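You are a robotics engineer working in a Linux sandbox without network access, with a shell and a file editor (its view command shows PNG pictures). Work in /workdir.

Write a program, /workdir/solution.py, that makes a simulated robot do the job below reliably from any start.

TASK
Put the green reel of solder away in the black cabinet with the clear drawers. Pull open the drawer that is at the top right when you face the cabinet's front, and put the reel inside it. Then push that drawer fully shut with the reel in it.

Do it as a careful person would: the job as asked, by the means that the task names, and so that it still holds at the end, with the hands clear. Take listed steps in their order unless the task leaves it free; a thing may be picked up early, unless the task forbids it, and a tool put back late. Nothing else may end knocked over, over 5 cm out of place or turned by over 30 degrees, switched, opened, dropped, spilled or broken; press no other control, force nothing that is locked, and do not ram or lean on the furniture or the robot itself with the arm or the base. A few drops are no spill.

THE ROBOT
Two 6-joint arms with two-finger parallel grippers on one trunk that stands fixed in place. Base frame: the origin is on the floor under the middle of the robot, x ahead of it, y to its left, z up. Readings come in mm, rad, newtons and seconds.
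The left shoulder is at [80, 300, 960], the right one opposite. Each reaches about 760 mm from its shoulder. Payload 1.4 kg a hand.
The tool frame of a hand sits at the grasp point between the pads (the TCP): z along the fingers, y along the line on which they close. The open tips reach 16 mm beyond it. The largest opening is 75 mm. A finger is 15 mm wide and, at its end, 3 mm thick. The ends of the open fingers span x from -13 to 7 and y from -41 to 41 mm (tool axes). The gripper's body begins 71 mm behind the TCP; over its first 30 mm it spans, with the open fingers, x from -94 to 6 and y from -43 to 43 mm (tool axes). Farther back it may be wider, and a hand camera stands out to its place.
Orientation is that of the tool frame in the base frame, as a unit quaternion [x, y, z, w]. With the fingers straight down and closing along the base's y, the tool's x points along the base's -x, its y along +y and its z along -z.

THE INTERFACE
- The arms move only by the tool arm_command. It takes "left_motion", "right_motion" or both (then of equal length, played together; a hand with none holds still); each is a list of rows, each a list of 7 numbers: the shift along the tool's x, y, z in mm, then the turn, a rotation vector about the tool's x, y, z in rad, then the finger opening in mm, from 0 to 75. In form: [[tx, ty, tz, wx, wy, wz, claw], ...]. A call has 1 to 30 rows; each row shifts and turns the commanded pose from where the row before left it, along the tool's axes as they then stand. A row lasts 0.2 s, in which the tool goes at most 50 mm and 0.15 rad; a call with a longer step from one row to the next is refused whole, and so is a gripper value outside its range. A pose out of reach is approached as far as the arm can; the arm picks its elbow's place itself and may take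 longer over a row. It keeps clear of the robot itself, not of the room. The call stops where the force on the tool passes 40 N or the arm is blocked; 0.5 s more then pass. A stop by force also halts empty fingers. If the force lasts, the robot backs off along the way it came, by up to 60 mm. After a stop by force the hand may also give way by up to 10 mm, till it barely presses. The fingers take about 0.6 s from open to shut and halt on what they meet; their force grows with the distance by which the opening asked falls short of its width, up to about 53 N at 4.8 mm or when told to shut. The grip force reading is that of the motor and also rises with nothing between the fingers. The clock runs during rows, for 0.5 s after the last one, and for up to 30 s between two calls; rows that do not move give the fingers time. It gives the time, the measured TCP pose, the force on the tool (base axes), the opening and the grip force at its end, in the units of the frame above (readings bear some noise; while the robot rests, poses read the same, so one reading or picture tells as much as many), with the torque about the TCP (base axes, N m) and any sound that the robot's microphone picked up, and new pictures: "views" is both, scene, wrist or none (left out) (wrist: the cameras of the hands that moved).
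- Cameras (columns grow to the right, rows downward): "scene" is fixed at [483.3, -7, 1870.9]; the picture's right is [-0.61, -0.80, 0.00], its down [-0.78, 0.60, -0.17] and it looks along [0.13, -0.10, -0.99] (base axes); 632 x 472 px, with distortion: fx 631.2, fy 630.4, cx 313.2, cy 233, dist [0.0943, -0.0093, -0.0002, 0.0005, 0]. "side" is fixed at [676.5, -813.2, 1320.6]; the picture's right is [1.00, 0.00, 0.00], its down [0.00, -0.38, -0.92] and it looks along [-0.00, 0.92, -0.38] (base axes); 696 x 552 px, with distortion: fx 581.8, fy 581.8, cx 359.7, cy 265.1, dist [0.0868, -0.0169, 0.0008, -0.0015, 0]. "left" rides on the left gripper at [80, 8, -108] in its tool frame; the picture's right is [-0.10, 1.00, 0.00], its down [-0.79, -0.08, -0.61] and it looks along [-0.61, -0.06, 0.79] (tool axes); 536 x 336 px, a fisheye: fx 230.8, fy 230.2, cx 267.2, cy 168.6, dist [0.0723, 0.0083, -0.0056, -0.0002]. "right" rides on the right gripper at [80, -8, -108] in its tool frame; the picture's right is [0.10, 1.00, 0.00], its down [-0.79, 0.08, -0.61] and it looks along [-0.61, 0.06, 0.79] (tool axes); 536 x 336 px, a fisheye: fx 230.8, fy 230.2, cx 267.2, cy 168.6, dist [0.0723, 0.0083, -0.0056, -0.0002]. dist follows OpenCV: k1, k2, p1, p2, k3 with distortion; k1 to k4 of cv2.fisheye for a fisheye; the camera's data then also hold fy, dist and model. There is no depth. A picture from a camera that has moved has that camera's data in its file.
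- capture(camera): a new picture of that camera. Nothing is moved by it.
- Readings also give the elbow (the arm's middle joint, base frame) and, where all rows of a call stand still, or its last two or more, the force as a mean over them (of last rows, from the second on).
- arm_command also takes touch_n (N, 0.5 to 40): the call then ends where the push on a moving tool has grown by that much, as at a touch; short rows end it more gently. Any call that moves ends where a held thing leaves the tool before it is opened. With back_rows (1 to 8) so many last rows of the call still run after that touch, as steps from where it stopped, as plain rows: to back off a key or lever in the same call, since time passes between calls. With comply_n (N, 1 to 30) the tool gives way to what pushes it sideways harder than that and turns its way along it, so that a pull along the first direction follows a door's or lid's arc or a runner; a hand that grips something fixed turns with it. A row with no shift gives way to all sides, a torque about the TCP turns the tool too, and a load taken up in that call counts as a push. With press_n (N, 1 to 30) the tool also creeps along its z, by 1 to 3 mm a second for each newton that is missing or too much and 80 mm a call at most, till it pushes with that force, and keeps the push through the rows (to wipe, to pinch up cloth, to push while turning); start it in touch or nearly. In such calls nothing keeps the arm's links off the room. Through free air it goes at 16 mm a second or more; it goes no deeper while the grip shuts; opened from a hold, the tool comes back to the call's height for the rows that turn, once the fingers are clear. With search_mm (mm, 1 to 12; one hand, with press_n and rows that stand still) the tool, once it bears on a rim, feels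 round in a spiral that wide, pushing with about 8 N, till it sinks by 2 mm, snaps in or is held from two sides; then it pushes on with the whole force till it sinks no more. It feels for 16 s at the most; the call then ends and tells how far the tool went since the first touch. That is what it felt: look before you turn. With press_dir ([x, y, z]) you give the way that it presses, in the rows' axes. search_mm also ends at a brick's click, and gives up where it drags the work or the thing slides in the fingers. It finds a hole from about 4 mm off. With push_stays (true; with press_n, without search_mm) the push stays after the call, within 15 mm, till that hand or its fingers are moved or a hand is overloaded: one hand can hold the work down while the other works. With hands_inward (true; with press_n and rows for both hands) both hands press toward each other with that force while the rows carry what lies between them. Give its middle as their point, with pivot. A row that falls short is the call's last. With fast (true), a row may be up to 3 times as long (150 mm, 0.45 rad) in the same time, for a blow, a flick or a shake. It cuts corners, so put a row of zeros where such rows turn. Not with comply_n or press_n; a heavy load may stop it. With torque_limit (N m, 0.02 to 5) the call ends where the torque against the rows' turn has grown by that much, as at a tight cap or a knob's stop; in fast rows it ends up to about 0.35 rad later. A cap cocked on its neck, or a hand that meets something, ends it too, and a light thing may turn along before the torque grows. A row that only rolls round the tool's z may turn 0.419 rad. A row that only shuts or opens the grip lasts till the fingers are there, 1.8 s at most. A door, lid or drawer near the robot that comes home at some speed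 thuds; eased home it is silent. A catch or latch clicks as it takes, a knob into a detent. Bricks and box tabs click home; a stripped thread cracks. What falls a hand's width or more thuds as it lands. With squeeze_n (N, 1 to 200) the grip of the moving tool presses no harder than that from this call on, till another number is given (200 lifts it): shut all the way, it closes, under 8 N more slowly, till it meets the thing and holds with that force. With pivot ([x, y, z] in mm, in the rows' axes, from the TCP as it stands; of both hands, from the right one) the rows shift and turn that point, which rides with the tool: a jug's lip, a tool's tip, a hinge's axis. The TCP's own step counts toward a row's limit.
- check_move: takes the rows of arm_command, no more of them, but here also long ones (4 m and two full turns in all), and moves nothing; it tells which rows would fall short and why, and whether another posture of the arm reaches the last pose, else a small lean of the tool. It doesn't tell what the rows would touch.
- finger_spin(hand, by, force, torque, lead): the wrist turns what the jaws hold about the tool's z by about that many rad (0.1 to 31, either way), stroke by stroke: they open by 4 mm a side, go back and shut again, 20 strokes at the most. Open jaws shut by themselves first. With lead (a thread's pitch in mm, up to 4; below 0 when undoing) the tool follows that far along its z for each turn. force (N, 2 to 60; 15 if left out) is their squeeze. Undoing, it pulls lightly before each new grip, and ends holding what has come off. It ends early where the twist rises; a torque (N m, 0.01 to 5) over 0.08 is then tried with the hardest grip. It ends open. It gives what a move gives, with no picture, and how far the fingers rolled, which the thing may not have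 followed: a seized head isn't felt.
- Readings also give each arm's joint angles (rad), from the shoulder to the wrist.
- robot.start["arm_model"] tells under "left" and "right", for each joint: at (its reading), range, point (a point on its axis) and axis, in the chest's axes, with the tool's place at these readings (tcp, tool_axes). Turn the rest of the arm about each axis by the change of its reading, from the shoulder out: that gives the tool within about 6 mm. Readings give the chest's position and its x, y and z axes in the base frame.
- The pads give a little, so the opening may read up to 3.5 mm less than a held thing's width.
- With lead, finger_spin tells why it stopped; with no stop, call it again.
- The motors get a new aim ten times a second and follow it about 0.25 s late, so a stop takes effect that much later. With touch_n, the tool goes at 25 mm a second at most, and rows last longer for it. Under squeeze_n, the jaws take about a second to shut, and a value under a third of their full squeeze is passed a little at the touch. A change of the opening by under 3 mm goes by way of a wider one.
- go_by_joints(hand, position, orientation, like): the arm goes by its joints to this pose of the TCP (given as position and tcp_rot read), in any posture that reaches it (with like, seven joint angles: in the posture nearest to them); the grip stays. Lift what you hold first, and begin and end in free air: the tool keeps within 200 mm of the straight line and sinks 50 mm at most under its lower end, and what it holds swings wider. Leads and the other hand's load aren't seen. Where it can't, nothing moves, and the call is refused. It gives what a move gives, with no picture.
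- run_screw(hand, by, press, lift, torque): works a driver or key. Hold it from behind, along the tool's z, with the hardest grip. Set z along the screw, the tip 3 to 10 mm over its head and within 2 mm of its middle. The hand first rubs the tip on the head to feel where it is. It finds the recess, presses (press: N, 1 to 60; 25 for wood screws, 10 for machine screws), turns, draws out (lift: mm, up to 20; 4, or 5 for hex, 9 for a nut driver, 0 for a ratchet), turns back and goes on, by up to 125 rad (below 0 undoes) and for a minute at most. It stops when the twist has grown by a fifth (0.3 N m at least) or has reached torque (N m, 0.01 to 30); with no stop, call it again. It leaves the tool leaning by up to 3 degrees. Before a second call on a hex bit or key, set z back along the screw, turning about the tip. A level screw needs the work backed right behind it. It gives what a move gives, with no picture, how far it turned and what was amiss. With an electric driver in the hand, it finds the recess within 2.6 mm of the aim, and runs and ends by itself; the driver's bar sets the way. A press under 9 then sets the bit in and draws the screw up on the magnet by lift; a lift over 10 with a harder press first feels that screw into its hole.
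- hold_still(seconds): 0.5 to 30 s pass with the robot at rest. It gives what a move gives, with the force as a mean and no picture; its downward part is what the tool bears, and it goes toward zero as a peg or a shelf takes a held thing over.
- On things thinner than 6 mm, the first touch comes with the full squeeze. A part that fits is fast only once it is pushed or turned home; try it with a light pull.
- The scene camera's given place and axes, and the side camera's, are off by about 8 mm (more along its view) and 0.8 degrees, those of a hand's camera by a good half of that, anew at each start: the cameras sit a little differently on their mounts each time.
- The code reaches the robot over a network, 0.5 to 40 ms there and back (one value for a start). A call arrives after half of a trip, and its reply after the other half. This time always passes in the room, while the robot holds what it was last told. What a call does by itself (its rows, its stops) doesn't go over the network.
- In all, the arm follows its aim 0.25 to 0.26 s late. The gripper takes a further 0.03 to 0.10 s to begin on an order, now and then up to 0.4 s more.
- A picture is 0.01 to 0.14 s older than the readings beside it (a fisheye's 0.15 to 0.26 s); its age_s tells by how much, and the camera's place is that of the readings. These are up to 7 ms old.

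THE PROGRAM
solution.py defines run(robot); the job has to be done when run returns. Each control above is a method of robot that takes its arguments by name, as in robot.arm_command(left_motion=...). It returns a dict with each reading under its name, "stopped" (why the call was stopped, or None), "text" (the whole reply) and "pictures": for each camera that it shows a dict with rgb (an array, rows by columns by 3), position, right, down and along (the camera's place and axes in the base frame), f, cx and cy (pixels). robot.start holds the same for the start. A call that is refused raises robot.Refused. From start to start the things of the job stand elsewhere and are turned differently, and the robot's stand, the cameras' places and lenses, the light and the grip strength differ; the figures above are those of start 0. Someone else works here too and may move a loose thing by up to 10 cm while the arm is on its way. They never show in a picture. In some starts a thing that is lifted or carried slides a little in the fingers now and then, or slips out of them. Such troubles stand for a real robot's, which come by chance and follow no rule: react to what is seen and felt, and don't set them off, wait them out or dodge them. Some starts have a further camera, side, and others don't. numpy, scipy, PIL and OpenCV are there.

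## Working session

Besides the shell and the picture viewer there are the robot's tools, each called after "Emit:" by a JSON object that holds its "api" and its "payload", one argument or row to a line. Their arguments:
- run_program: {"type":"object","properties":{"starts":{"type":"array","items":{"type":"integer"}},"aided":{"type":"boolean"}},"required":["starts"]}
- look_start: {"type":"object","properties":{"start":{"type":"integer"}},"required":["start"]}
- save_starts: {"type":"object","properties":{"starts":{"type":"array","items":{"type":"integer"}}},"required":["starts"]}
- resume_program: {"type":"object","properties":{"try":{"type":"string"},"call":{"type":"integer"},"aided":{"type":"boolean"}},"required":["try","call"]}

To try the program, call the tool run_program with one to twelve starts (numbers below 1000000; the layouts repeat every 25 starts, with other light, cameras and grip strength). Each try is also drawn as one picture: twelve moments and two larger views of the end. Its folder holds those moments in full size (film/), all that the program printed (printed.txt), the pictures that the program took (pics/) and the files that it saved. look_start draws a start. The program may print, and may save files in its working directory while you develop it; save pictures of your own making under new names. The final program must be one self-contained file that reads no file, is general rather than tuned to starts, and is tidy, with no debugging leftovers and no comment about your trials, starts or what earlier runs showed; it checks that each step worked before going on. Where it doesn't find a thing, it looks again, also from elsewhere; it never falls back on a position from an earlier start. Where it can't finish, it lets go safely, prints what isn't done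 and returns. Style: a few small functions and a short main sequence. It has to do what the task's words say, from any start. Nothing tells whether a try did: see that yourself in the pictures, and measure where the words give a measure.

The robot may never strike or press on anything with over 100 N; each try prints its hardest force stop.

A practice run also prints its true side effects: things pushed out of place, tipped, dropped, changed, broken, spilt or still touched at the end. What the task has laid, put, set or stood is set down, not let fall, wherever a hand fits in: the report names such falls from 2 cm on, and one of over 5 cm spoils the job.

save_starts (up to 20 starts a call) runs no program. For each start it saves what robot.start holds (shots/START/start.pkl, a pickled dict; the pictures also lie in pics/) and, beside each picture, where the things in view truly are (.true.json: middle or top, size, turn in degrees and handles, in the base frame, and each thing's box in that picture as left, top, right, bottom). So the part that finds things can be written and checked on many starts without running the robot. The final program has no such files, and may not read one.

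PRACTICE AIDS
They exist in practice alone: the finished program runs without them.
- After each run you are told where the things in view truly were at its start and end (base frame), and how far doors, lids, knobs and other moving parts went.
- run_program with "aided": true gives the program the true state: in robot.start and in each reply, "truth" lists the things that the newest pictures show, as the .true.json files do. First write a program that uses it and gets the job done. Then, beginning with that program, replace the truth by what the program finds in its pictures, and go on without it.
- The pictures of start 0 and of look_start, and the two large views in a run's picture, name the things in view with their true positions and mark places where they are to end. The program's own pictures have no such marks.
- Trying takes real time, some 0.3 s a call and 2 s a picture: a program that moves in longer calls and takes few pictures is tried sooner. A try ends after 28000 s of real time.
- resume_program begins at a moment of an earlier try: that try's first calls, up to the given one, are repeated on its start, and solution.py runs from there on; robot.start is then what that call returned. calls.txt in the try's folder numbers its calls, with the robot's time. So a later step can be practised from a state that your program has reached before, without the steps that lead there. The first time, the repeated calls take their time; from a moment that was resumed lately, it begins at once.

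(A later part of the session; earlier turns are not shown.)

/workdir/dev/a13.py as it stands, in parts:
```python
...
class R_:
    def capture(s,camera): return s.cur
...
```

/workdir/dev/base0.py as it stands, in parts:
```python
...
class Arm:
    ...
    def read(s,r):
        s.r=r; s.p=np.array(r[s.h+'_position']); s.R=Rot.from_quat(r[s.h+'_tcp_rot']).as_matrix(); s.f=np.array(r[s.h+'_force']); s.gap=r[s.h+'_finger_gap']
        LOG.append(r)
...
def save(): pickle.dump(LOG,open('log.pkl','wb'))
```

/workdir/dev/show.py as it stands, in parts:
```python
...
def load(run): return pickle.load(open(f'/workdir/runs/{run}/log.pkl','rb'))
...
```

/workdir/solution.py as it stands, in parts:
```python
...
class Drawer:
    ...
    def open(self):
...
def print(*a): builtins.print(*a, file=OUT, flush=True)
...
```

```bash
cd /workdir; cp dev/final_052.py solution.py; python3 - <<'E'
import re
L=open('runs/054_start2022/out.txt').read().split('\n')
for i,l in enumerate(L):
    if l.startswith(' t'):
        b=L[i+1]
        print(re.sub(r'\s+',' ',l.split('|')[0])[:150], re.sub(r'\s+',' ',b.split('elbow')[0]), re.sub(r'\s+',' ',b.split('local')[-1]))
    elif not l.startswith('    bin'): print(l[:170])
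E
```

```text
 t5.6 p [ 429.5 -399.5 1044.3] [ 0. 50.] e109 miss [-0.5 0.5 -0.7] lag [-0.1 -0.7 0.4 -0.7 -0.1 0.1] f [2. 0. 1.] gap 70.1   bin [559.0, 78.0, 802.0] q [-20.2 -8.3 0. 108.9 31.5 74.5 -13.5]   []
 t12.1 p [ 471.1 -1.5 1038.5] [ 0. 50.] e69 miss [ 1.1 -1.5 -1.5] lag [ 0.4 0.6 -0.6 0.5 0.5 0.2] f [-3. -4. -3.] gap 70.1   bin [559.0, 78.0, 802.0] q [ 43.7 25.8 0. 69.3 44.4 121.8 31.7]   []
CABINET [ 712.  -121.7  941.7] -44.4 (array([ 717.1, -113.1,  935.5]), np.float64(-45.0)) [ -5.4 -17.2   7.7] [1.4 0.7 0.7] [0.67, 0.67, 0.66, 0.67, 0.67, 0.67, 0.96, 0.9
FOUND [-114.1 -117.8 -167.5] true (array([-113.9, -116.7, -181.5]), 0)
 t20.9 p [ 616.9 -20.1 1025.7] [40. 56.] e40 miss [-0.7 2.1 4. ] lag [-0.4 0.6 0.7 -0.2 -0.6 -0.4] f [-4. -1. -1.] gap 70.1   bin [559.0, 78.0, 802.0] q [25.8 49.6 0. 40.2 35.5 79.5 -9.3]   [-138.9 6. 84. ]
locate 6 True 0.47 0.49 shift [-7.9  6.4 -5. ] offset [-13.2 -10.8   2.6] twist [ 0.6 -0.1  0.8] p [ 609.1  -13.7 1020.6]
 t30.4 p [ 596.1 -8.1 1049.8] [-14. 90.] e93 miss [ 1.9 -1.9 -1.8] lag [ 0.6 0.8 -1.2 1.4 1.2 0.8] f [-4. -3. 1.] gap 75.2   bin [559.0, 78.0, 802.0] q [ 38.7 39.1 0. 92.6 -42. 143.3 88.6]   [-162.3 0. 108.2]
 t34.4 p [618.6 -27.6 967.8] [-15. 90.] e93 miss [-0.6 3.1 1.2] lag [-0.6 0.3 0.3 0. -1. 0.1] f [-4. -2. 2.] gap 75.2   bin [559.0, 78.0, 802.0] q [ 35.6 50.9 0. 93.1 -54.7 141.2 89.4]   [-132.6 1.8 26.2]
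locate 10 True 0.3 0.3 shift [10.6  5.7  8.5] offset [-2.7 -5.1 11.2] twist [ 1.1  1.4 -1.5] p [629.1 -21.9 976.4]
 t39.5 p [661.9 -73.1 945.8] [-14. 90.] e94 miss [-0. -0.5 -1.4] lag [-0. 0.6 -0.4 -0.4 -0.2 -0.1] f [-4. -1. 2.] gap 44.1   bin [559.0, 78.0, 802.0] q [ 27.6 55.7 0. 93.6 -61.3 130.6 87.9]   [-69.7 -0.3 4.1]
 t42.7 p [ 690.4 -100.6 947.6] [-15. 90.] e89 miss [-0.1 0. 0.4] lag [-0.2 0.9 -0.6 0.2 -0.4 0.5] f [-6. -2. 3.] gap 44.1   bin None q [ 23.4 57.6 0. 88.8 -58.2 126.5 87.8]   [-30.1 -0. 5.9]
 t45.0 p [ 694.4 -105.3 946.6] [-14. 90.] e88 miss [-0.3 -0.5 -1. ] lag [ 0. 0.8 -0.6 0.3 0.1 -0. ] f [-5. -1. 2.] gap 44.1   bin None q [ 22.6 58.1 0. 88.1 -58.1 125.4 88.1]   [-24. -0.6 4.9]
 t47.4 p [ 698.1 -107.7 947.5] [-14. 90.] e87 miss [-1. 1.4 -0.1] lag [-0.1 0.8 -0.9 0.6 0.4 -0.3] f [-6. -2. 2.] gap 44.1   bin None q [ 22.1 58.5 0. 87.3 -57.8 124.7 88.3]   [-19.6 0.3 5.8]
 t49.8 p [ 700.7 -106.3 947. ] [-14. 90.] e87 miss [-1.5 5.8 -0.6] lag [-0.5 0.9 -1. 0.4 0.5 -0.5] f [-4. 1. 1.] gap 44.1   bin None q [ 22. 58.7 0. 86.5 -57. 124.3 88.1]   [-18.8 3.1 5.3]
 t50.5 p [ 700.4 -105.5 947.5] [-13. 90.] e87 miss [-1.8 6.6 -0.1] lag [-0.1 0. 0. 0.1 0.2 -0.2] f [-4. -1. 3.] gap 44.1   bin None q [ 22.1 58.7 0. 86.5 -57.1 124.1 88.3]   [-19.5 3.5 5.8]
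FELT True [-14.4   6.5   5.8] [-13.5  89.8] e87 False
 t52.4 p [ 700.5 -105.3 952.4] [-13. 91.] e87 miss [-1.7 6.8 4.8] lag [0. 0. 0. 1.1 0.5 0.2] f [-1. 1. 1.] gap 3.1   bin None q [ 22. 58.7 0. 86.5 -58.1 123.8 87.9]   [-19.6 3.7 10.7]
 t56.6 p [622. -25.8 952.3] [-13. 90.] e98 miss [ 3.7 -0.8 4.8] lag [ 0.8 0.1 0.7 -0.5 2.4 -0.1] f [6. 2. 0.] gap 3.0   bin [559.0, 78.0, 802.0] q [ 34.5 52.9 0. 97.7 -62.8 136.3 87.7]   [-131.3 5.5 10.6]
 t59.0 p [617.2 -21. 951.9] [-14. 90.] e98 miss [-0.5 0.6 -0.4] lag [ 0.7 1.8 -0.5 -0.8 2.7 -0.4] f [-2. -3. 4.] gap 3.0   bin [559.0, 78.0, 802.0] q [ 35.6 53. 0. 97.7 -62.7 138.2 87.8]   [-138.1 5.6 10.2]
 t61.4 p [612.2 -16.3 951.4] [-14. 90.] e98 miss [-0.7 0.6 -0.9] lag [ 0.6 1.6 0.5 -0.8 2.5 -0.3] f [ 1. -1. 4.] gap 2.9   bin [559.0, 78.0, 802.0] q [ 36.5 53.2 0. 97.8 -63.4 139.5 87.2]   [-145. 5.4 9.7]
 t63.7 p [609.8 -14. 952.7] [-15. 90.] e98 miss [ 1.8 -1.9 0.4] lag [ 0.9 0.1 0.6 -0.8 2.8 -0.2] f [ 7. 2. -0.] gap 2.9   bin [559.0, 78.0, 802.0] q [ 36.9 53. 0. 98. -63.6 139.8 87.1]   [-148.3 5.4 11. ]
 t66.1 p [609.4 -13.5 952.6] [-15. 90.] e98 miss [ 3.8 -3.8 0.3] lag [ 1.6 0. 0.9 -1. 3.3 0.2] f [9. 0. 1.] gap 2.9   bin [559.0, 78.0, 802.0] q [ 36.9 53. 0. 98. -63.6 139.9 87.1]   [-148.9 5.5 10.9]
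 t68.5 p [609.3 -13.1 952.6] [-15. 90.] e98 miss [ 4.2 -3.8 0.3] lag [ 2.2 0.1 1.2 -1.6 3.8 0. ] f [14. 2. 0.] gap 2.9   bin [559.0, 78.0, 802.0] q [ 37. 52.8 0. 98. -63.2 140. 87.4]   [-149.3 5.7 10.9]
 t69.2 p [610.5 -14. 952.7] [-14. 90.] e98 miss [ 5.4 -4.7 0.4] lag [ 0.2 -0.1 0. 0.1 0.5 0.2] f [ 3. 3. -0.] gap 2.9   bin [559.0, 78.0, 802.0] q [ 36.8 52.9 0. 98. -63.3 139.5 87.2]   [-147.8 5.9 11. ]
FELT True [-142.6    8.9   11. ] [-14.2  90. ] e98 False
 t71.1 p [610.6 -14.9 952.3] [-14. 90.] e98 miss [ 5.5 -5.6 0. ] lag [ 0.3 -0.1 -0.1 0.1 0.4 0.2] f [2. 0. 0.] gap 54.1   bin [559.0, 78.0, 802.0] q [ 36.7 52.9 0. 98.1 -63.3 139.6 87.2]   [-147.1 5.3 10.6]
 t73.9 p [599.3 -5.2 952.1] [-14. 90.] e99 miss [-0.6 -0.8 -0.2] lag [ 0.5 -0.6 -0.1 0. 1. 0. ] f [ 2. 0. -2.] gap 54.1   bin [559.0, 78.0, 802.0] q [ 38.4 52.5 0. 99.2 -64.2 141. 87.5]   [-161.9 4.4 10.4]
 t77.1 p [576.2 10.5 947.5] [-14. 90.] e101 miss [-0. -0.8 0.3] lag [ 0.6 -0.3 -0.2 0.2 1. -0.7] f [ 1. 0. -1.] gap 75.2   bin [559.0, 78.0, 802.0] q [ 41.7 52.4 0. 101.3 -66.7 144.6 87.4]   [-189.4 -0.6 5.8]
 t81.3 p [ 577. 12.5 1051.7] [-15. 90.] e99 miss [ 0.8 1.2 -0. ] lag [ 0. -0.9 0.1 -0.3 -0.1 0. ] f [ 1. -0. -2.] gap 75.2   bin [559.0, 78.0, 802.0] q [ 41.9 37.5 0. 98.7 -48.7 145. 86.8]   [-190.3 1.4 110. ]
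PULLED True touch [-19.5   3.5   5.8]
 t87.8 p [ 429.8 -398.8 1041.8] [ 0. 50.] e114 miss [-0.2 1.2 -3.2] lag [-0.2 0.5 -0.8 0.5 -0.2 -0.4] f [-3. 2. -3.] gap 70.1   bin [559.0, 78.0, 802.0] q [-19.3 -9. 0. 113.5 26.3 74.4 -13.9]   [ -7.6 -395.4 100.1]
FOUND [-114.1 -117.8 -167.5] true (array([-113.9, -116.7, -181.5]), 0)
PLAN ('Grasp', array([39.6, 42. ]), 0, 70, array([-53.9, -44.6, 135. ]), 37, 32, 95)
PUSHEDIN False 0.42
 t94.6 p [ 490.1 -173.5 1053. ] [39. 42.] e75 miss [-0.9 -0.3 0.4] lag [-0.2 1.1 -0.6 0.5 -1. -0.1] f [-5. -1. -3.] gap 70.1   bin [559.0, 78.0, 802.0] q [ 13.5 17.4 0. 74.9 48.9 74.5 -19.9]   [-122.3 -192.3 111.4]
 t99.2 p [ 492. -173. 913.6] [39. 42.] e104 miss [1. 0.2 1. ] lag [-0.1 0.9 0.4 -0.3 -0.4 0.2] f [-0. -0. 1.] gap 70.1   bin [559.0, 78.0, 802.0] q [ 13.3 20. 0. 103.7 17.3 73.9 -20.1]   [-121.3 -190.6 -28. ]
reel 33 True 1.0 1.0 shift [ 5.7 -1.2  9. ] offset [ -7.5 -12.   11.6] twist [-0.2  1.   0.8] p [ 497.7 -174.2  922.6]
 t103.3 p [ 518. -150.4 846. ] [40. 42.] e106 miss [0. 0.5 0.9] lag [ 0.2 0.8 -0.2 -0.6 0.7 0.5] f [-4. -2. 1.] gap 70.1   bin [559.0, 78.0, 802.0] q [ 15.4 32. 0. 105.9 1.5 74.3 -18.2]   [-118.5 -156.2 -95.6]
reel 35 True 0.91 1.0 shift [ 0.2 -3.7 -2.4] offset [ -7.3 -15.7   9.2] twist [-0.4  1.1  0.8] p [ 518.2 -154.1  843.6]
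 t106.8 p [ 535.2 -137.7 802.4] [40. 42.] e102 miss [-0. -1.1 0.5] lag [ 0.2 0.7 -0.3 -0.9 0.4 -0. ] f [-4. -2. 2.] gap 70.1   bin [559.0, 78.0, 802.0] q [ 17. 41. 0. 101.7 -3.6 75.5 -16.4]   [-115.1 -135.2 -139.3]
reel 37 False 0.0 1.0 shift [0. 0. 0.] offset [ -7.3 -15.7   9.2] twist [-0.4  1.1  0.8] p [ 535.2 -137.7  802.4]
 t108.5 p [ 535.2 -137.6 802.4] [40. 42.] e102 miss [-0. -1. 0.5] lag [ 0.1 0.7 -0.4 -0.3 0.2 0.1] f [-4. -2. 2.] gap 70.1   bin [559.0, 78.0, 802.0] q [ 17. 41. 0. 101.7 -3.7 75.5 -16.4]   [-115.1 -135.1 -139.3]
 t112.9 p [ 490. -171.8 911.6] [39. 42.] e108 miss [-1. 1.4 -1. ] lag [-0.4 -0.7 -0.2 0.7 -0.6 -0.3] f [ 3. 2. -1.] gap 70.1   bin [559.0, 78.0, 802.0] q [ 14.2 18.8 0. 108.2 12.6 74. -18.7]   [-123.5 -191.1 -30.1]
 t117.5 p [ 490.6 -173. 1052.1] [40. 42.] e81 miss [-0.4 0.2 -0.5] lag [-0.2 1. -1. 1. -0.2 -0.1] f [-6. -1. -4.] gap 70.1   bin [559.0, 78.0, 802.0] q [ 13.9 14.7 0. 81. 43.8 73.4 -19. ]   [-122.2 -191.6 110.4]
PICKED False
 t123.2 p [ 430.5 -400.1 1047.2] [ 0. 50.] e112 miss [ 0.5 -0.1 2.2] lag [ 0.1 -0.9 1.2 -1. 0.1 0.2] f [ 3. -0. 1.] gap 70.1   bin [559.0, 78.0, 802.0] q [-17.1 -8.8 0. 111.8 27. 76.8 -10.2]   [ -6.2 -395.9 105.5]
FOUND [-196.8 -114.9 -167.5] true (array([-197.4, -113.8, -181.5]), 0)
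PLAN ('Grasp', array([33.5, 42. ]), 0, 70, array([-58.4, -38.6, 135. ]), 31, 31, 106)
PUSHEDIN False 0.418
 t130.2 p [ 430.2 -108.2 1048.7] [33. 42.] e87 miss [ 0.9 -1.3 -3.9] lag [ 0.4 0.5 -0.9 0.7 0.1 -0.1] f [-5. -2. -3.] gap 70.1   bin [559.0, 78.0, 802.0] q [27. 8.5 0. 87.3 43.1 86.6 -4.2]   [-210.7 -187.6 107.1]
 t134.6 p [ 430.5 -106.8 913.5] [33. 42.] e115 miss [1.2 0.1 0.9] lag [ 0.1 0.8 0.5 -0.2 -0.1 -0.1] f [0. 0. 2.] gap 70.1   bin [559.0, 78.0, 802.0] q [ 27.3 12.1 0. 114.7 11.5 86.9 -4.4]   [-211.5 -186.4 -28.1]
reel 45 True 0.98 1.0 shift [ 7.3 -2.9  7.5] offset [ -5.9 -13.7  10.2] twist [-0.6  1.2  0.8] p [ 437.8 -109.7  921.1]
 t138.5 p [458.7 -87. 845.4] [34. 42.] e117 miss [0.2 0.5 0.2] lag [ 0.1 0.9 -0.2 -0.2 0.3 0.4] f [-1. -2. 2.] gap 70.1   bin [559.0, 78.0, 802.0] q [ 28.6 25.5 0. 117.1 -6.1 87.3 -3.5]   [-205.2 -152.5 -96.3]
reel 47 True 1.0 1.0 shift [-2.3 -4.1 -2. ] offset [ -8.2 -17.8   8.2] twist [0.5 0.7 0.8] p [456.4 -91.1 843.4]
 t142.0 p [477.7 -75.3 803.8] [34. 42.] e111 miss [ 0.6 -0.1 1.9] lag [ 0.2 0.9 -0.3 -0.5 0.5 0. ] f [-3. -3. 2.] gap 70.1   bin [559.0, 78.0, 802.0] q [ 29.3 35.9 0. 110.6 -9.1 88.1 -2.9]   [-199.8 -130.8 -137.8]
reel 49 True 0.96 1.0 shift [-0.9 -1.1 -1. ] offset [ -9.1 -18.9   7.2] twist [ 1.6 -0.1  0.8] p [476.8 -76.4 802.8]
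 t145.1 p [485.3 -69.4 774.3] [34. 41.] e106 miss [-2.3 -1.2 -3.3] lag [ 0.1 0.4 -0.5 -0.1 0.2 -0.2] f [-3. -2. 2.] gap 70.1   bin [559.0, 78.0, 802.0] q [ 29.8 42.5 0. 105.6 -8.4 89.1 -2.9]   [-198.5 -121.3 -167.4]
reel 51 True 0.7 1.0 shift [0.5 0.7 0.2] offset [ -8.6 -18.2   7.4] twist [ 2.  -1.7  0.9] p [485.8 -68.7 774.5]
 t147.5 p [487.1 -68.1 775.6] [33. 43.] e105 miss [-0.6 0.2 -2. ] lag [ 0.1 0.7 -0.2 0.2 0.1 -0.1] f [-3. -2. 1.] gap 53.3   bin [559.0, 78.0, 802.0] q [ 29.8 42.5 0. 105.3 -8.2 89.2 -2.9]   [-198.2 -119.1 -166. ]
 t152.0 p [482.3 -71.4 905.2] [33. 41.] e95 miss [-5.4 -3.1 -7.4] lag [-0.2 -0.6 -1.5 0.3 -0.6 0.1] f [-2. -2. -4.] gap 53.3   bin [559.0, 78.0, 802.0] q [29.7 27.7 0. 94.7 19.3 88.9 -2.8]   [-199.3 -124.8 -36.4]
 t156.6 p [ 486.3 -69.5 1051.1] [34. 42.] e63 miss [-1.4 -1.2 -1.5] lag [ 0.1 1.2 -1.6 1. 0.2 0. ] f [-5. -2. -5.] gap 53.3   bin [559.0, 78.0, 802.0] q [29.4 26.5 0. 63.3 50.9 88.2 -3. ]   [-197.7 -120.6 109.5]
PICKED True
PUSHEDIN False 0.408
 t162.2 p [ 668.1 -73.5 1055.5] [40. 69.] e42 miss [0.8 4.6 0.8] lag [-0.6 -0.3 1.9 -1.6 -0.8 -0.2] f [-5. -2. -3.] gap 53.3   bin [559.0, 78.0, 802.0] q [16.2 49.6 0. 41.9 21.8 68.5 -9.2]   [-65.1 3.7 113.9]
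 t166.0 p [664.7 -78.9 995.3] [41. 59.] e36 miss [-2.6 -0.8 0.6] lag [ 0.4 1.1 -0.8 -0.1 1. -0.2] f [-8. -3. -4.] gap 53.3   bin [559.0, 78.0, 802.0] q [ 16.3 56.3 0. 35.9 31.1 69.7 -12.7]   [-63.7 -2.6 53.7]
 t168.3 p [665.8 -79.4 986.2] [40. 59.] e39 miss [ 1.1 -0.5 -3.1] lag [ 0.3 -1.3 1.6 -2. 0.9 0.1] f [6. 0. 1.] gap 53.3   bin [559.0, 78.0, 802.0] q [ 16.5 55.6 0. 39.3 28.4 70.5 -13. ]   [-62.6 -2.1 44.6]
 t170.7 p [664.5 -79.6 979. ] [41. 59.] e43 miss [-0.2 -0.7 -1.2] lag [ 0.3 -1.3 1.3 -2. 0.3 0.3] f [ 6. 1. -1.] gap 53.3   bin [559.0, 78.0, 802.0] q [ 16.5 54.4 0. 43.3 25.5 70.5 -12.8]   [-63.4 -3.2 37.4]
 t173.1 p [664.4 -79.5 972.6] [40. 60.] e47 miss [-0.3 -0.6 -0.4] lag [ 0.3 -0.7 0.1 -1. 0.3 0.1] f [11. 3. 1.] gap 53.3   bin None q [ 16.5 53.5 0. 46.7 22.4 70.4 -12.6]   [-63.5 -3.2 31. ]
 t175.5 p [664.6 -78.8 967.1] [41. 60.] e48 miss [-0.1 0.1 0.5] lag [ 0.4 0.9 -0.1 -0.8 0.3 -0.2] f [-5. -1. -2.] gap 53.3   bin None q [ 16.5 53.6 0. 47.7 21.3 70.3 -12.6]   [-63.9 -2.6 25.5]
 t177.8 p [665.5 -78.7 965. ] [41. 60.] e48 miss [0.8 0.2 3.9] lag [ 0.4 0.7 1. -1.6 0.7 0.2] f [2. 0. 1.] gap 53.3   bin None q [ 16.5 54. 0. 47.6 21.2 70.4 -13. ]   [-63.3 -1.9 23.4]
 t180.2 p [665.3 -78.6 957.9] [40. 60.] e50 miss [ 0.6 0.3 -1.1] lag [ 0.3 -0.6 0.1 -0.5 0.5 0.4] f [-4. -2. -4.] gap 53.3   bin None q [ 16.5 53.7 0. 49.9 19. 70.5 -12.8]   [-63.5 -1.9 16.3]
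 t182.6 p [667.7 -80.5 957.7] [40. 61.] e50 miss [ 3. -1.6 5.8] lag [ 0.4 0.2 0.7 -0.4 0.3 0.5] f [9. 2. 1.] gap 53.3   bin None q [ 16.3 53.6 0. 50.4 18. 70.3 -12.8]   [-60.5 -1.6 16.1]
 t185.1 p [667.3 -76.8 955.8] [40. 61.] e51 miss [2.6 2.1 4.1] lag [0.4 0.9 1.1 1.4 0.6 0.5] f [-4. -1. -1.] gap 53.3   bin None q [ 16.6 53.8 0. 50.7 17.2 70.4 -12.7]   [-63.3 0.8 14.2]
 t187.7 p [667.7 -78.6 955.3] [40. 61.] e51 miss [3. 0.3 5.5] lag [0.2 0.7 1.5 1.9 0.6 0.7] f [3. 1. 1.] gap 53.3   bin None q [ 16.5 53.7 0. 50.9 17.2 70.3 -13. ]   [-61.8 -0.2 13.7]
 t190.3 p [667.6 -77.3 955. ] [40. 61.] e52 miss [2.9 1.6 5.7] lag [0.2 1.2 1.3 3.2 0.3 1. ] f [2. 0. 2.] gap 53.3   bin None q [ 16.6 53.5 0. 51.6 16.3 70.3 -13. ]   [-62.8 0.6 13.4]
 t191.3 p [667.7 -77.9 956.9] [40. 61.] e51 miss [3. 1. 7.6] lag [ 0.1 0.1 0.2 -0.3 0. 0.2] f [12. 4. 1.] gap 53.3   bin None q [ 16.5 53.4 0. 51.4 16.6 70.3 -13.2]   [-62.3 0.3 15.3]
FELT True [-61.8   5.5  12.4] [40.3 61.2] e51 (array([-56.7,   9.9,   3.5]), 20)
 t193.0 p [669.5 -77.6 958.8] [40. 62.] e51 miss [4.8 1.3 9.5] lag [0.2 0. 0.2 0.3 0.3 0.2] f [ 5. 2. -1.] gap 59.4   bin None q [ 16.4 53.5 0. 51.4 15.9 70. -13.2]   [-61.2 1.7 17.2]
 t197.2 p [ 668.1 -78. 1070.7] [40. 70.] e42 miss [-1.4 -0.4 16. ] lag [ 0.1 0.6 -0.1 1.1 0. 0.1] f [5. 2. 2.] gap 59.4   bin [559.0, 78.0, 802.0] q [15.7 48.4 0. 41.8 21.5 68. -9.5]   [-61.9 0.5 129.1]
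LAID True
 t204.1 p [ 431.5 -400.5 1042.7] [ 0. 50.] e108 miss [ 1.5 -0.5 -2.3] lag [-0. -1.3 0.4 0.5 0. 0.1] f [4. 0. 1.] gap 70.3   bin [559.0, 78.0, 802.0] q [-17. -5.9 0. 107.7 29.9 77.9 -11.2]   [ -5.3 -395.5 101.1]
SHOWS True
STOWED True (array([-54.5,   6.4, -15.5]), 0)
 t210.6 p [ 578. 9.3 1048.9] [-14. 90.] e100 miss [ 1.8 -2. -2.8] lag [ 0.4 0.7 -0.7 -0.7 0.5 0.1] f [-4. -4. 1.] gap 44.3   bin [559.0, 78.0, 802.0] q [ 41.5 37.4 0. 99.5 -49.2 144.4 86.9]   [-187.3 -0.2 107.2]
 t214.8 p [576.2 11.8 947.6] [-14. 90.] e101 miss [-0. 0.5 0.4] lag [ 0.1 1. -0.3 -1.3 0.3 -0.4] f [-2. -3. 2.] gap 44.3   bin [559.0, 78.0, 802.0] q [ 41.8 52.2 0. 101.2 -65.9 144.6 87.2]   [-190.3 0.3 5.9]
 t217.6 p [588.2 -0.9 948.6] [-14. 91.] e101 miss [-2.3 1.8 1.4] lag [-0.6 0.5 -0.6 0.9 -0.6 0.2] f [-3. -2. 2.] gap 44.3   bin [559.0, 78.0, 802.0] q [ 39.8 52.9 0. 100.7 -67.3 142.7 86.7]   [-172.9 -0.3 6.9]
 t222.2 p [691.7 -93.4 946.5] [-14. 90.] e88 miss [-0.1 3.7 -1. ] lag [-0.2 0.7 -0.2 -0.1 0.3 0.3] f [-5. -1. 2.] gap 44.3   bin None q [ 23.8 58.2 0. 87.6 -57.4 126.1 87.8]   [-34.2 6. 4.8]
 t224.6 p [695.5 -97.3 946.6] [-14. 90.] e87 miss [-0.5 0.3 0.1] lag [-0.2 0.7 -0.4 -0.9 0.7 0.1] f [-4. 0. 1.] gap 44.3   bin None q [ 23.4 58.9 0. 86.7 -57.5 126.1 88.2]   [-28.8 5.9 4.9]
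 t226.9 p [ 699.8 -101.8 945.4] [-14. 90.] e86 miss [-0.1 -0.4 -1.1] lag [-0.2 0.7 -0.5 -0. 0.5 -0.3] f [-6. -2. 3.] gap 44.3   bin None q [ 22.8 59.4 0. 85.8 -57. 125.7 88.2]   [-22.5 5.7 3.7]
 t229.3 p [ 703. -103.5 945. ] [-14. 90.] e85 miss [-1.3 2.3 -1.5] lag [-0.4 0.6 -0.6 0.3 0.3 -0.3] f [-8. -2. 3.] gap 44.3   bin None q [ 22.4 59.9 0. 84.9 -56.8 125.3 88. ]   [-19.1 6.7 3.3]
 t231.7 p [ 704.5 -103. 945. ] [-14. 90.] e85 miss [-2.3 5.2 -1.5] lag [-0.8 0.6 -1. 0.4 0.6 0.1] f [-7. -0. 1.] gap 44.3   bin None q [ 22.2 60. 0. 84.6 -56.5 124.4 88. ]   [-18.3 8.1 3.3]
 t232.4 p [ 704.2 -101.5 944.4] [-13. 90.] e85 miss [-2.6 6.7 -2.1] lag [-0.1 0. 0. -0.2 0.2 0.1] f [-4. -2. 1.] gap 44.3   bin None q [ 22.3 60. 0. 84.6 -56.3 124.2 87.9]   [-19.6 9. 2.7]
FELT True [-14.5  12.1   2.7] [-13.4  89.8] e85 False
 t234.6 p [ 704.2 -100.9 944.6] [-13. 90.] e85 miss [-2.6 7.3 -1.9] lag [-0.2 0.1 0. -0.2 0.2 0. ] f [-0. -1. -0.] gap 54.5   bin None q [ 22.4 59.9 0. 84.6 -56.3 124.2 88. ]   [-20. 9.4 2.9]
 t237.3 p [694. -96.5 939.4] [-15. 90.] e87 miss [ 0.5 -6.1 -5.2] lag [ 0.5 -1. 0.1 -0.3 0.8 -0.1] f [ 4. 1. -3.] gap 54.5   bin None q [ 23.7 59.6 0. 86.7 -57.9 126.8 88.1]   [-30.4 5.4 -2.3]
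 t243.0 p [576.7 11. 947.1] [-15. 90.] e101 miss [ 0.5 -0.3 -0.1] lag [ 0.5 -0.9 0.1 -1.2 0.4 -0.6] f [ 4. 2. -2.] gap 74.9   bin [555.0, 82.0, 802.0] q [ 41.9 52.3 0. 101. -65.5 145.2 87.4]   [-189.4 0.1 5.4]
 t247.2 p [ 575.9 10.9 1051.8] [-14. 90.] e100 miss [-0.3 -0.4 0.1] lag [-0.1 -0.7 -0.6 0.7 -0.1 -0. ] f [ 0. 0. -2.] gap 74.9   bin [555.0, 82.0, 802.0] q [ 41.8 37.3 0. 99.6 -49.8 144.6 86.8]   [-189.9 -0.5 110.1]
PUSHED True
 t253.7 p [ 430.2 -397.6 1044.1] [ 0. 50.] e113 miss [ 0.2 2.4 -0.9] lag [-0.4 0.5 -0.4 0.2 -0. -0.4] f [-2. 3. -2.] gap 70.1   bin [555.0, 82.0, 802.0] q [-19. -9. 0. 113. 26.8 74.5 -13.8]   [ -8.1 -394.3 102.4]
STICKS False
Done: the reel is in the top right drawer, and the drawer is shut.
```

```bash
cd /workdir; grep -nE '^(8[0-7]|7[5-9]) ' runs/054_start2022/calls.txt; cat > solution.py <<'E'
import numpy as np, pickle
def run(robot):
    out=[]
    def shot():
        out.append({c: robot.capture(camera=c)['pictures'][c] for c in ('side','scene','left')})
    shot()
    pickle.dump((robot.start,out),open('shots.pkl','wb'))
E
python3 - <<'E'
import pickle,numpy as np
L=pickle.load(open('/workdir/runs/054_start2022/log.pkl','rb'))
for k in ('side','scene'):
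    p=L[0]['pictures'][k]; print(k,{a:b for a,b in p.items() if a!='rgb'})
print(L[0]['arm_model']['right'])
E
```

```text
75:75 217.6 s arm_command
76:76 222.2 s arm_command
77:77 224.6 s arm_command
78:78 226.9 s arm_command
79:79 229.3 s arm_command
80:80 231.7 s arm_command
81:81 232.4 s arm_command
82:82 234.6 s arm_command
83:83 237.3 s arm_command
84:84 243.0 s arm_command
85:85 247.2 s arm_command
86:86 253.7 s arm_command
87:87 253.7 s capture
side {'position': array([1141. ,  449.4, 1151.4]), 'right': array([-0.5378,  0.8431,  0.    ]), 'down': array([ 0.095 ,  0.0606, -0.9936]), 'along': array([-0.8377, -0.5343, -0.1126]), 'f': 645.4, 'cx': 359.7, 'cy': 265.1, 'fy': 645.4, 'dist': array([ 0.0868, -0.0169,  0.0008, -0.0015,  0.    ]), 'model': 'radial', 'age_s': 0.028}
scene {'position': array([ 272. ,   86.7, 1839.1]), 'right': array([-0.5113, -0.8594,  0.    ]), 'down': array([-0.8175,  0.4864, -0.3083]), 'along': array([ 0.2649, -0.1576, -0.9513]), 'f': 558.3, 'cx': 313.2, 'cy': 233.0, 'fy': 557.6, 'dist': array([ 0.0943, -0.0093, -0.0002,  0.0005,  0.    ]), 'model': 'radial', 'age_s': 0.034}
{'at': [0.00436, 0.46426, 0.0, 1.62717, 1.04475, 1.5769, -0.00401], 'range': [[-2.58309, 3.01942], [-1.53589, 2.05949], [0.0, 0.0], [0.03491, 3.05433], [-1.53589, 1.53589], [0.03491, 3.10669], [-2.05949, 2.05949]], 'point': [[60.0, -300.0, -40.9], [80.0, -299.9, 0.0], [80.0, -299.9, 0.0], [198.2, -299.4, 236.1], [440.6, -298.3, 166.2], [480.5, -298.2, 92.4], [441.2, -298.5, 56.9]], 'axis': [[0.0, 0.0, 1.0], [-0.0044, 1.0, 0.0], [0.0, 0.0, 0.0], [-0.0044, 1.0, 0.0], [-0.0044, 1.0, 0.0], [-1.0, -0.0044, -0.0053], [0.0053, -0.006, -1.0]], 'slides': [False, False, False, False, False, False, False], 'tcp': [397.9, -299.7, -74.3], 'tool_axes': [[-1.0, -0.0084, -0.0052], [-0.0084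, 0.9999, -0.0061], [0.0053, -0.006, -1.0]]}
```

Emit:
{"api": "resume_program", "payload": {
  "try": "054_start2022",
  "call": 83,
  "aided": true
}}

```text
start 2022: the program ran to its end; ended at 237 s after 3 calls; force stops 0; side effects: none; picture: runs/055_start2022/film.png
truly, at the start (base frame, mm): top right small parts cabinet drawer middle [769.0, -165.0, 925.0], slid to 0.0 (shut 0.0, open 125.0); solder reel middle [554.0, -115.0, 754.0], turned 125.0 degrees; top right small parts cabinet drawer inside top [770.0, -166.0, 906.0], turned -135.0 degrees; used adapter board middle [403.0, 304.0, 744.0], turned -135.0 degrees; insulating tape middle [590.0, 244.0, 749.0], turned -135.0 degrees; pencil middle [580.0, 481.0, 744.0], turned -135.0 degrees; parts bin middle [559.0, 78.0, 802.0], turned -135.0 degrees; box of wood screws middle [668.0, -251.0, 766.0], turned -51.0 degrees; steel parts dish middle [721.0, 269.0, 761.0], turned -135.0 degrees; used adapter board middle [608.0, 49.0, 748.0], turned -149.0 degrees; used adapter board middle [607.0, 1.0, 748.0], turned -127.0 degrees; middle right small parts cabinet drawer middle [769.0, -165.0, 848.0], slid to 0.0 (shut 0.0, open 125.0); bottom right small parts cabinet drawer middle [769.0, -165.0, 770.0], slid to 0.0 (shut 0.0, open 125.0); tester's TEST key middle [800.0, 412.0, 764.0], slid to -0.0 (shut 0.0, open 2.0); pliers middle [803.0, 156.0, 748.0], turned -126.0 degrees
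truly, at the end (base frame, mm): top right small parts cabinet drawer middle [769.0, -165.0, 925.0], slid to -0.0 (shut 0.0, open 125.0); solder reel middle [769.0, -156.0, 920.0], turned 129.0 degrees; top right small parts cabinet drawer inside top [770.0, -166.0, 906.0], turned -135.0 degrees; middle right small parts cabinet drawer middle [769.0, -165.0, 848.0], slid to 0.0 (shut 0.0, open 125.0); top third small parts cabinet drawer middle [841.0, -93.0, 925.0], slid to 0.0 (shut 0.0, open 125.0); rubber foot middle [807.0, -85.0, 833.0], turned -135.0 degrees; used adapter board middle [403.0, 304.0, 744.0], turned -135.0 degrees; middle third small parts cabinet drawer middle [841.0, -93.0, 848.0], slid to 0.0 (shut 0.0, open 125.0); rubber foot middle [833.0, -59.0, 833.0], turned -135.0 degrees; rubber foot middle [850.0, -129.0, 833.0], turned -135.0 degrees; bottom right small parts cabinet drawer middle [769.0, -165.0, 770.0], slid to 0.0 (shut 0.0, open 125.0); small circuit board middle [748.0, -144.0, 755.0], turned -128.0 degrees; rubber foot middle [877.0, -102.0, 833.0], turned -135.0 degrees; bottom third small parts cabinet drawer middle [841.0, -93.0, 770.0], slid to 0.0 (shut 0.0, open 125.0); used adapter board middle [735.0, 14.0, 744.0], turned -104.0 degrees; purple-dot drive card middle [828.0, -106.0, 753.0], turned -135.0 degrees
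truly, parts that move: top right small parts cabinet drawer slides from 0 (shut) to 125 (open) mm: 0 at the start, 0 to 124.8 on the way, -0 at the end; middle right small parts cabinet drawer slides from 0 (shut) to 125 (open) mm: 0 at the start, 0 to 0 on the way, 0 at the end; bottom right small parts cabinet drawer slides from 0 (shut) to 125 (open) mm: 0 at the start, 0 to 0 on the way, 0 at the end; tester's TEST key slides from 0 (shut) to 2 (open) mm: -0 at the start, -0 to -0 on the way, -0 at the end; top third small parts cabinet drawer slides from 0 (shut) to 125 (open) mm: 0 at the start, 0 to 0 on the way, 0 at the end; middle third small parts cabinet drawer slides from 0 (shut) to 125 (open) mm: 0 at the start, 0 to 0 on the way, 0 at the end; top second small parts cabinet drawer slides from 0 (shut) to 125 (open) mm: 0 at the start, 0 to 0 on the way, 0 at the end; bottom third small parts cabinet drawer slides from 0 (shut) to 125 (open) mm: 0 at the start, 0 to 0 on the way, 0 at the end
```

```bash
cd /workdir; cp dev/final_052.py solution.py; python3 - <<'E'
import pickle,numpy as np,cv2
from PIL import Image
S,o=pickle.load(open('runs/055_start2022/shots.pkl','rb'))
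g=lambda im:(255*(im/255.)**.6).astype('uint8')
a=g(o[0]['side']['rgb']); b=g(o[0]['scene']['rgb']); c=g(o[0]['left']['rgb'])
a=cv2.resize(a[252:552,200:600],None,fx=2,fy=2,interpolation=cv2.INTER_CUBIC)
b=cv2.resize(b[120:320,200:467],(800,600),interpolation=cv2.INTER_CUBIC)
c=cv2.resize(c,(957,600),interpolation=cv2.INTER_CUBIC)
W=np.zeros((1200,1600,3),'uint8'); W[:600,:800]=a; W[:600,800:]=b; W[600:,:957]=c
Image.fromarray(W).save('pics/z.png')
E
```

```text
(no output)
```

View /workdir/pics/z.png

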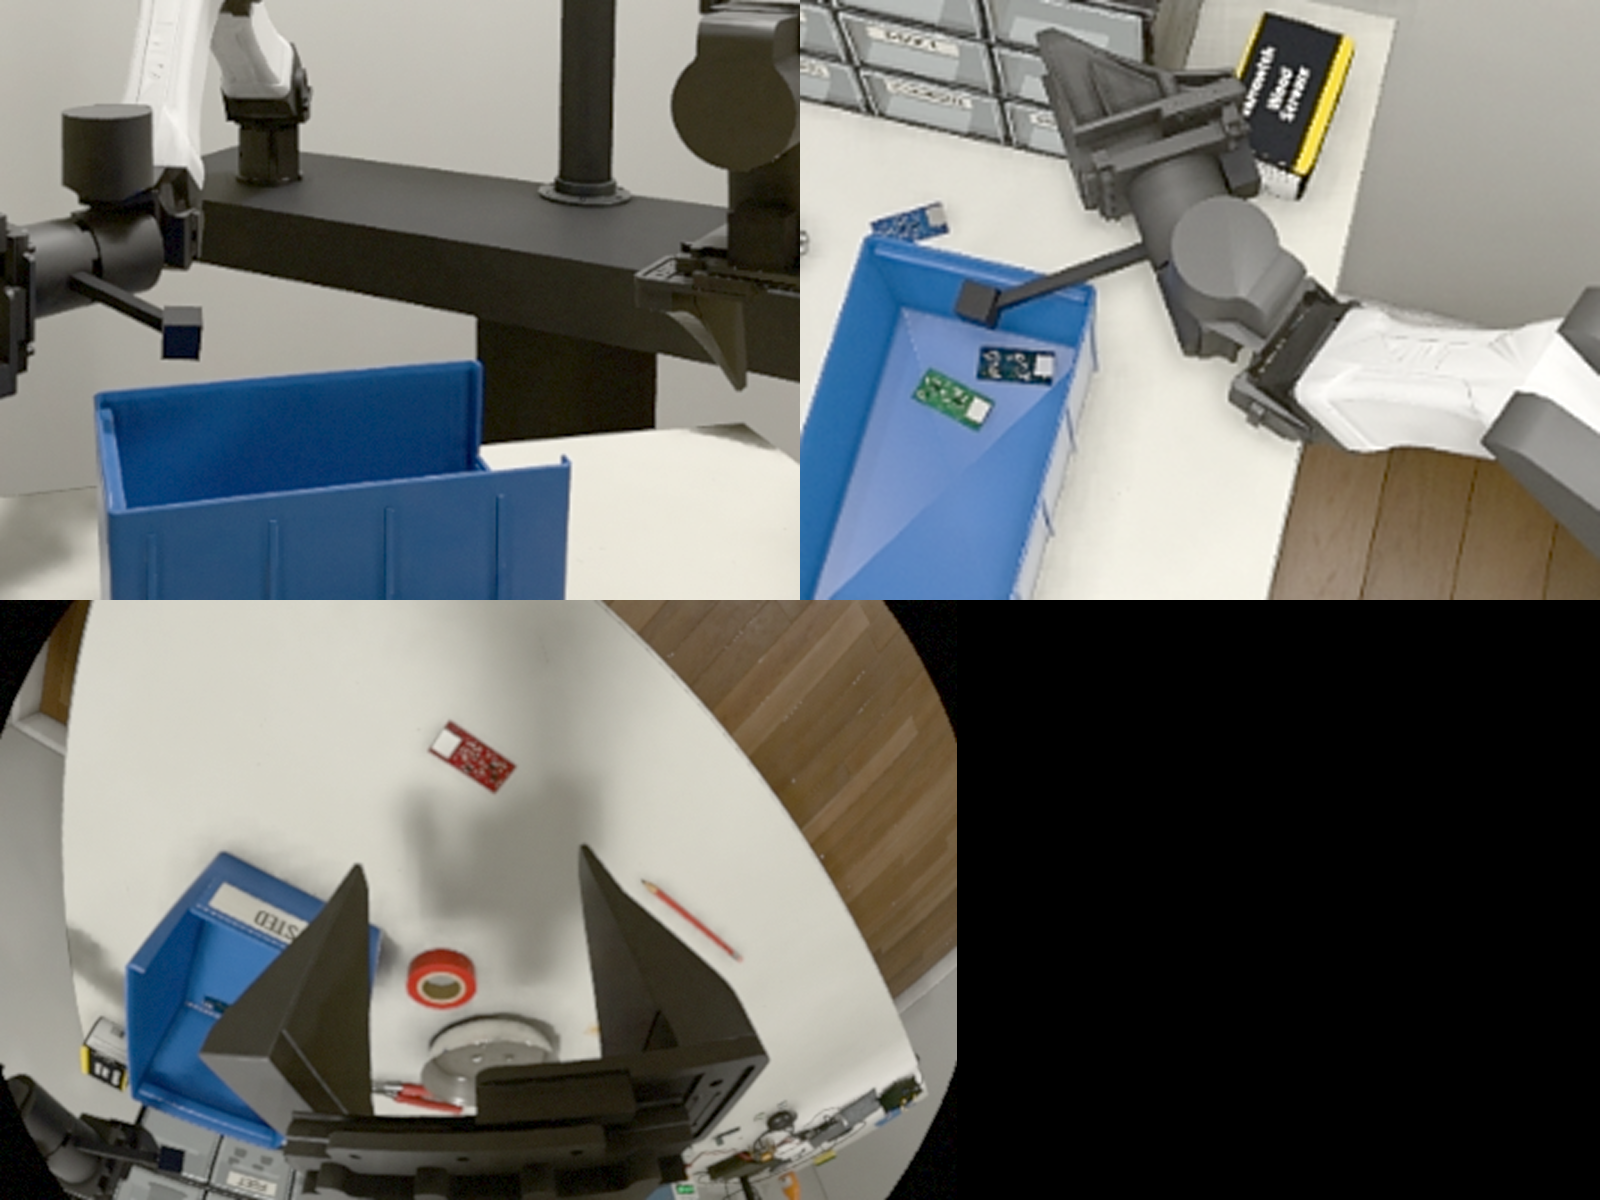

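```bash
cd /workdir; cat > dev/a48.py <<'E'
import pickle,glob,re,numpy as np
np.set_printoptions(precision=0,suppress=True,linewidth=200)
def tr(r,n): return next((t for t in r.get('truth',[]) or [] if t['name']==n),None)
for f in sorted(glob.glob('/workdir/runs/*/log.pkl')):
    n=f.split('/')[-2]
    if int(n[:3])<20: continue
    try: L=pickle.load(open(f,'rb'))
    except Exception: continue
    A=[r for r in L if r.get('call')=='arm_command']
    out=[]
    for i,r in enumerate(A):
        m=r['kw'].get('right_motion')
        if m and m[0][6]==54 and len(m)==5 and i+2<len(A):
            z=[a['right_position'][2] for a in A[i-1:i+3]]
            out.append(('pull' if A[i-1]['right_finger_gap']<10 else 'push')+str(np.array(z[1:])-z[0]))
    pin=[round(r['right_position'][2]-A[i-1]['right_position'][2]) for i,r in enumerate(A) if r['kw'].get('squeeze_n')==200]
    B=[tr(r,'parts bin')['centre'] for r in L if tr(r,'parts bin')]
    if out: print(n,'bin',B and round(float(np.linalg.norm(np.subtract(B[-1],B[0])))),'pinch',pin,*out)
E
python3 dev/a48.py
```

```text
029_start13 bin 0 pinch [2] pull[ -3.   0. 104.] push[ 3. -7.  3.]
030_start13 bin 0 pinch [2] pull[ -3.   0. 104.] push[ 3. -7.  3.]
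031_start13 bin 0 pinch [2] pull[ -3.   0. 104.] push[ 3. -7.  3.]
032_start13 bin 2 pinch [2] pull[ -3.   0. 104.] push[ 3. -7.  3.]
033_start13 bin 12 pinch [2] pull[ -3.   0. 104.] push[ 3. -7.  3.]
034_start13 bin 0 pinch [2] pull[ -3.   0. 104.] push[ 3. -7.  3.]
035_start13 bin 0 pinch [2] pull[ -3.   0. 104.] push[ 3. -7.  3.]
036_start13 bin 0 pinch [2] pull[ -3.   0. 104.] push[ 3. -7.  3.]
037_start13 bin 0 pinch [2] pull[ -3.   0. 104.] push[ 3. -7.  3.]
038_start13 bin 0 pinch [1] pull[-1. -3. -0.] push[-4. -7.  0.]
038_start18 bin 0 pinch [2] pull[-0. -4.  1.] push[-1. -4. -1.]
038_start24 bin 0 pinch [0] pull[-3. -0. -1.] push[-2. -6.  2.]
039_start24 bin 0 pinch [0, 0, 1] pull[  0.  -2. 105.] push[-0. -6.  0.] pull[-0. -2. -0.] push[-2. -7. -1.] pull[-0. -2. -0.] push[-0. -6. -0.]
040_start24 bin 3 pinch [0, 2] pull[  0.  -2. 105.] push[-0. -6.  0.] pull[-0. -4. -2.] push[ 3. -7.  1.]
041_start18 bin 10 pinch [2, 2, 2] pull[ -0.  -0. 104.] push[ 1. -7.  1.] pull[-1. -4.  1.] push[-1. -7. -2.] pull[-1. -4.  0.] push[-3. -8.  1.]
043_start18 bin 12 pinch [2, 2, 0] pull[ -0.  -0. 104.] push[-2. -6. -1.] pull[-2. -2. -1.] push[ 1. -7.  1.] pull[-0. -2.  1.] push[-4. -7. -0.]
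044_start18 bin 0 pinch [2] pull[ -0.  -0. 104.] push[-2. -6. -1.]
045_start18 bin 0 pinch [2] pull[ -0.  -0. 104.] push[-2. -6. -1.]
048_start18 bin 0 pinch [2, 0] pull[ -0.  -0. 104.] push[-2. -6. -1.] pull[-3.  0. -3.] push[-4. -6. -3.]
049_start13 bin 0 pinch [2, 0] pull[ -3.   0. 104.] push[ 2. -6.  1.] pull[ 0. -3.  1.] push[-5. -8.  2.]
050_start24 bin 0 pinch [0, 2] pull[  0.  -2. 105.] push[-1. -6. -1.] pull[-1. -1. -3.] push[ 2. -7.  2.]
051_start0 bin 5 pinch [2, 0] pull[-4. -2.  0.] push[ 2. -6.  4.] pull[ 0. -2. -2.] push[-1. -6. -1.]
051_start1 bin 9 pinch [0, 5, 4] pull[-1. -0.  1.] push[ 1. -5. -0.] pull[-0. -2. -4.] push[ 4. -6. -4.] pull[-1. -2. -4.] push[ 5. -7.  2.]
051_start21 bin 1 pinch [0, 0] pull[ 0. -2. -0.] push[-0. -6. -2.] pull[ 0. -1.  1.] push[-3. -7.  2.]
051_start22 bin 0 pinch [-6, -3] pull[-1. -3.  3.] push[-4. -3. -3.] pull[-2. -3.  2.] push[-1. -3. -0.]
051_start3 bin 0 pinch [1, 1] pull[-1. -0.  1.] push[ 0. -2.  4.] pull[-1.  1. -1.] push[-0. -2.  1.]
054_start2022 bin 6 pinch [5] pull[-0. -1. -5.] push[ 0. -5.  3.]
```

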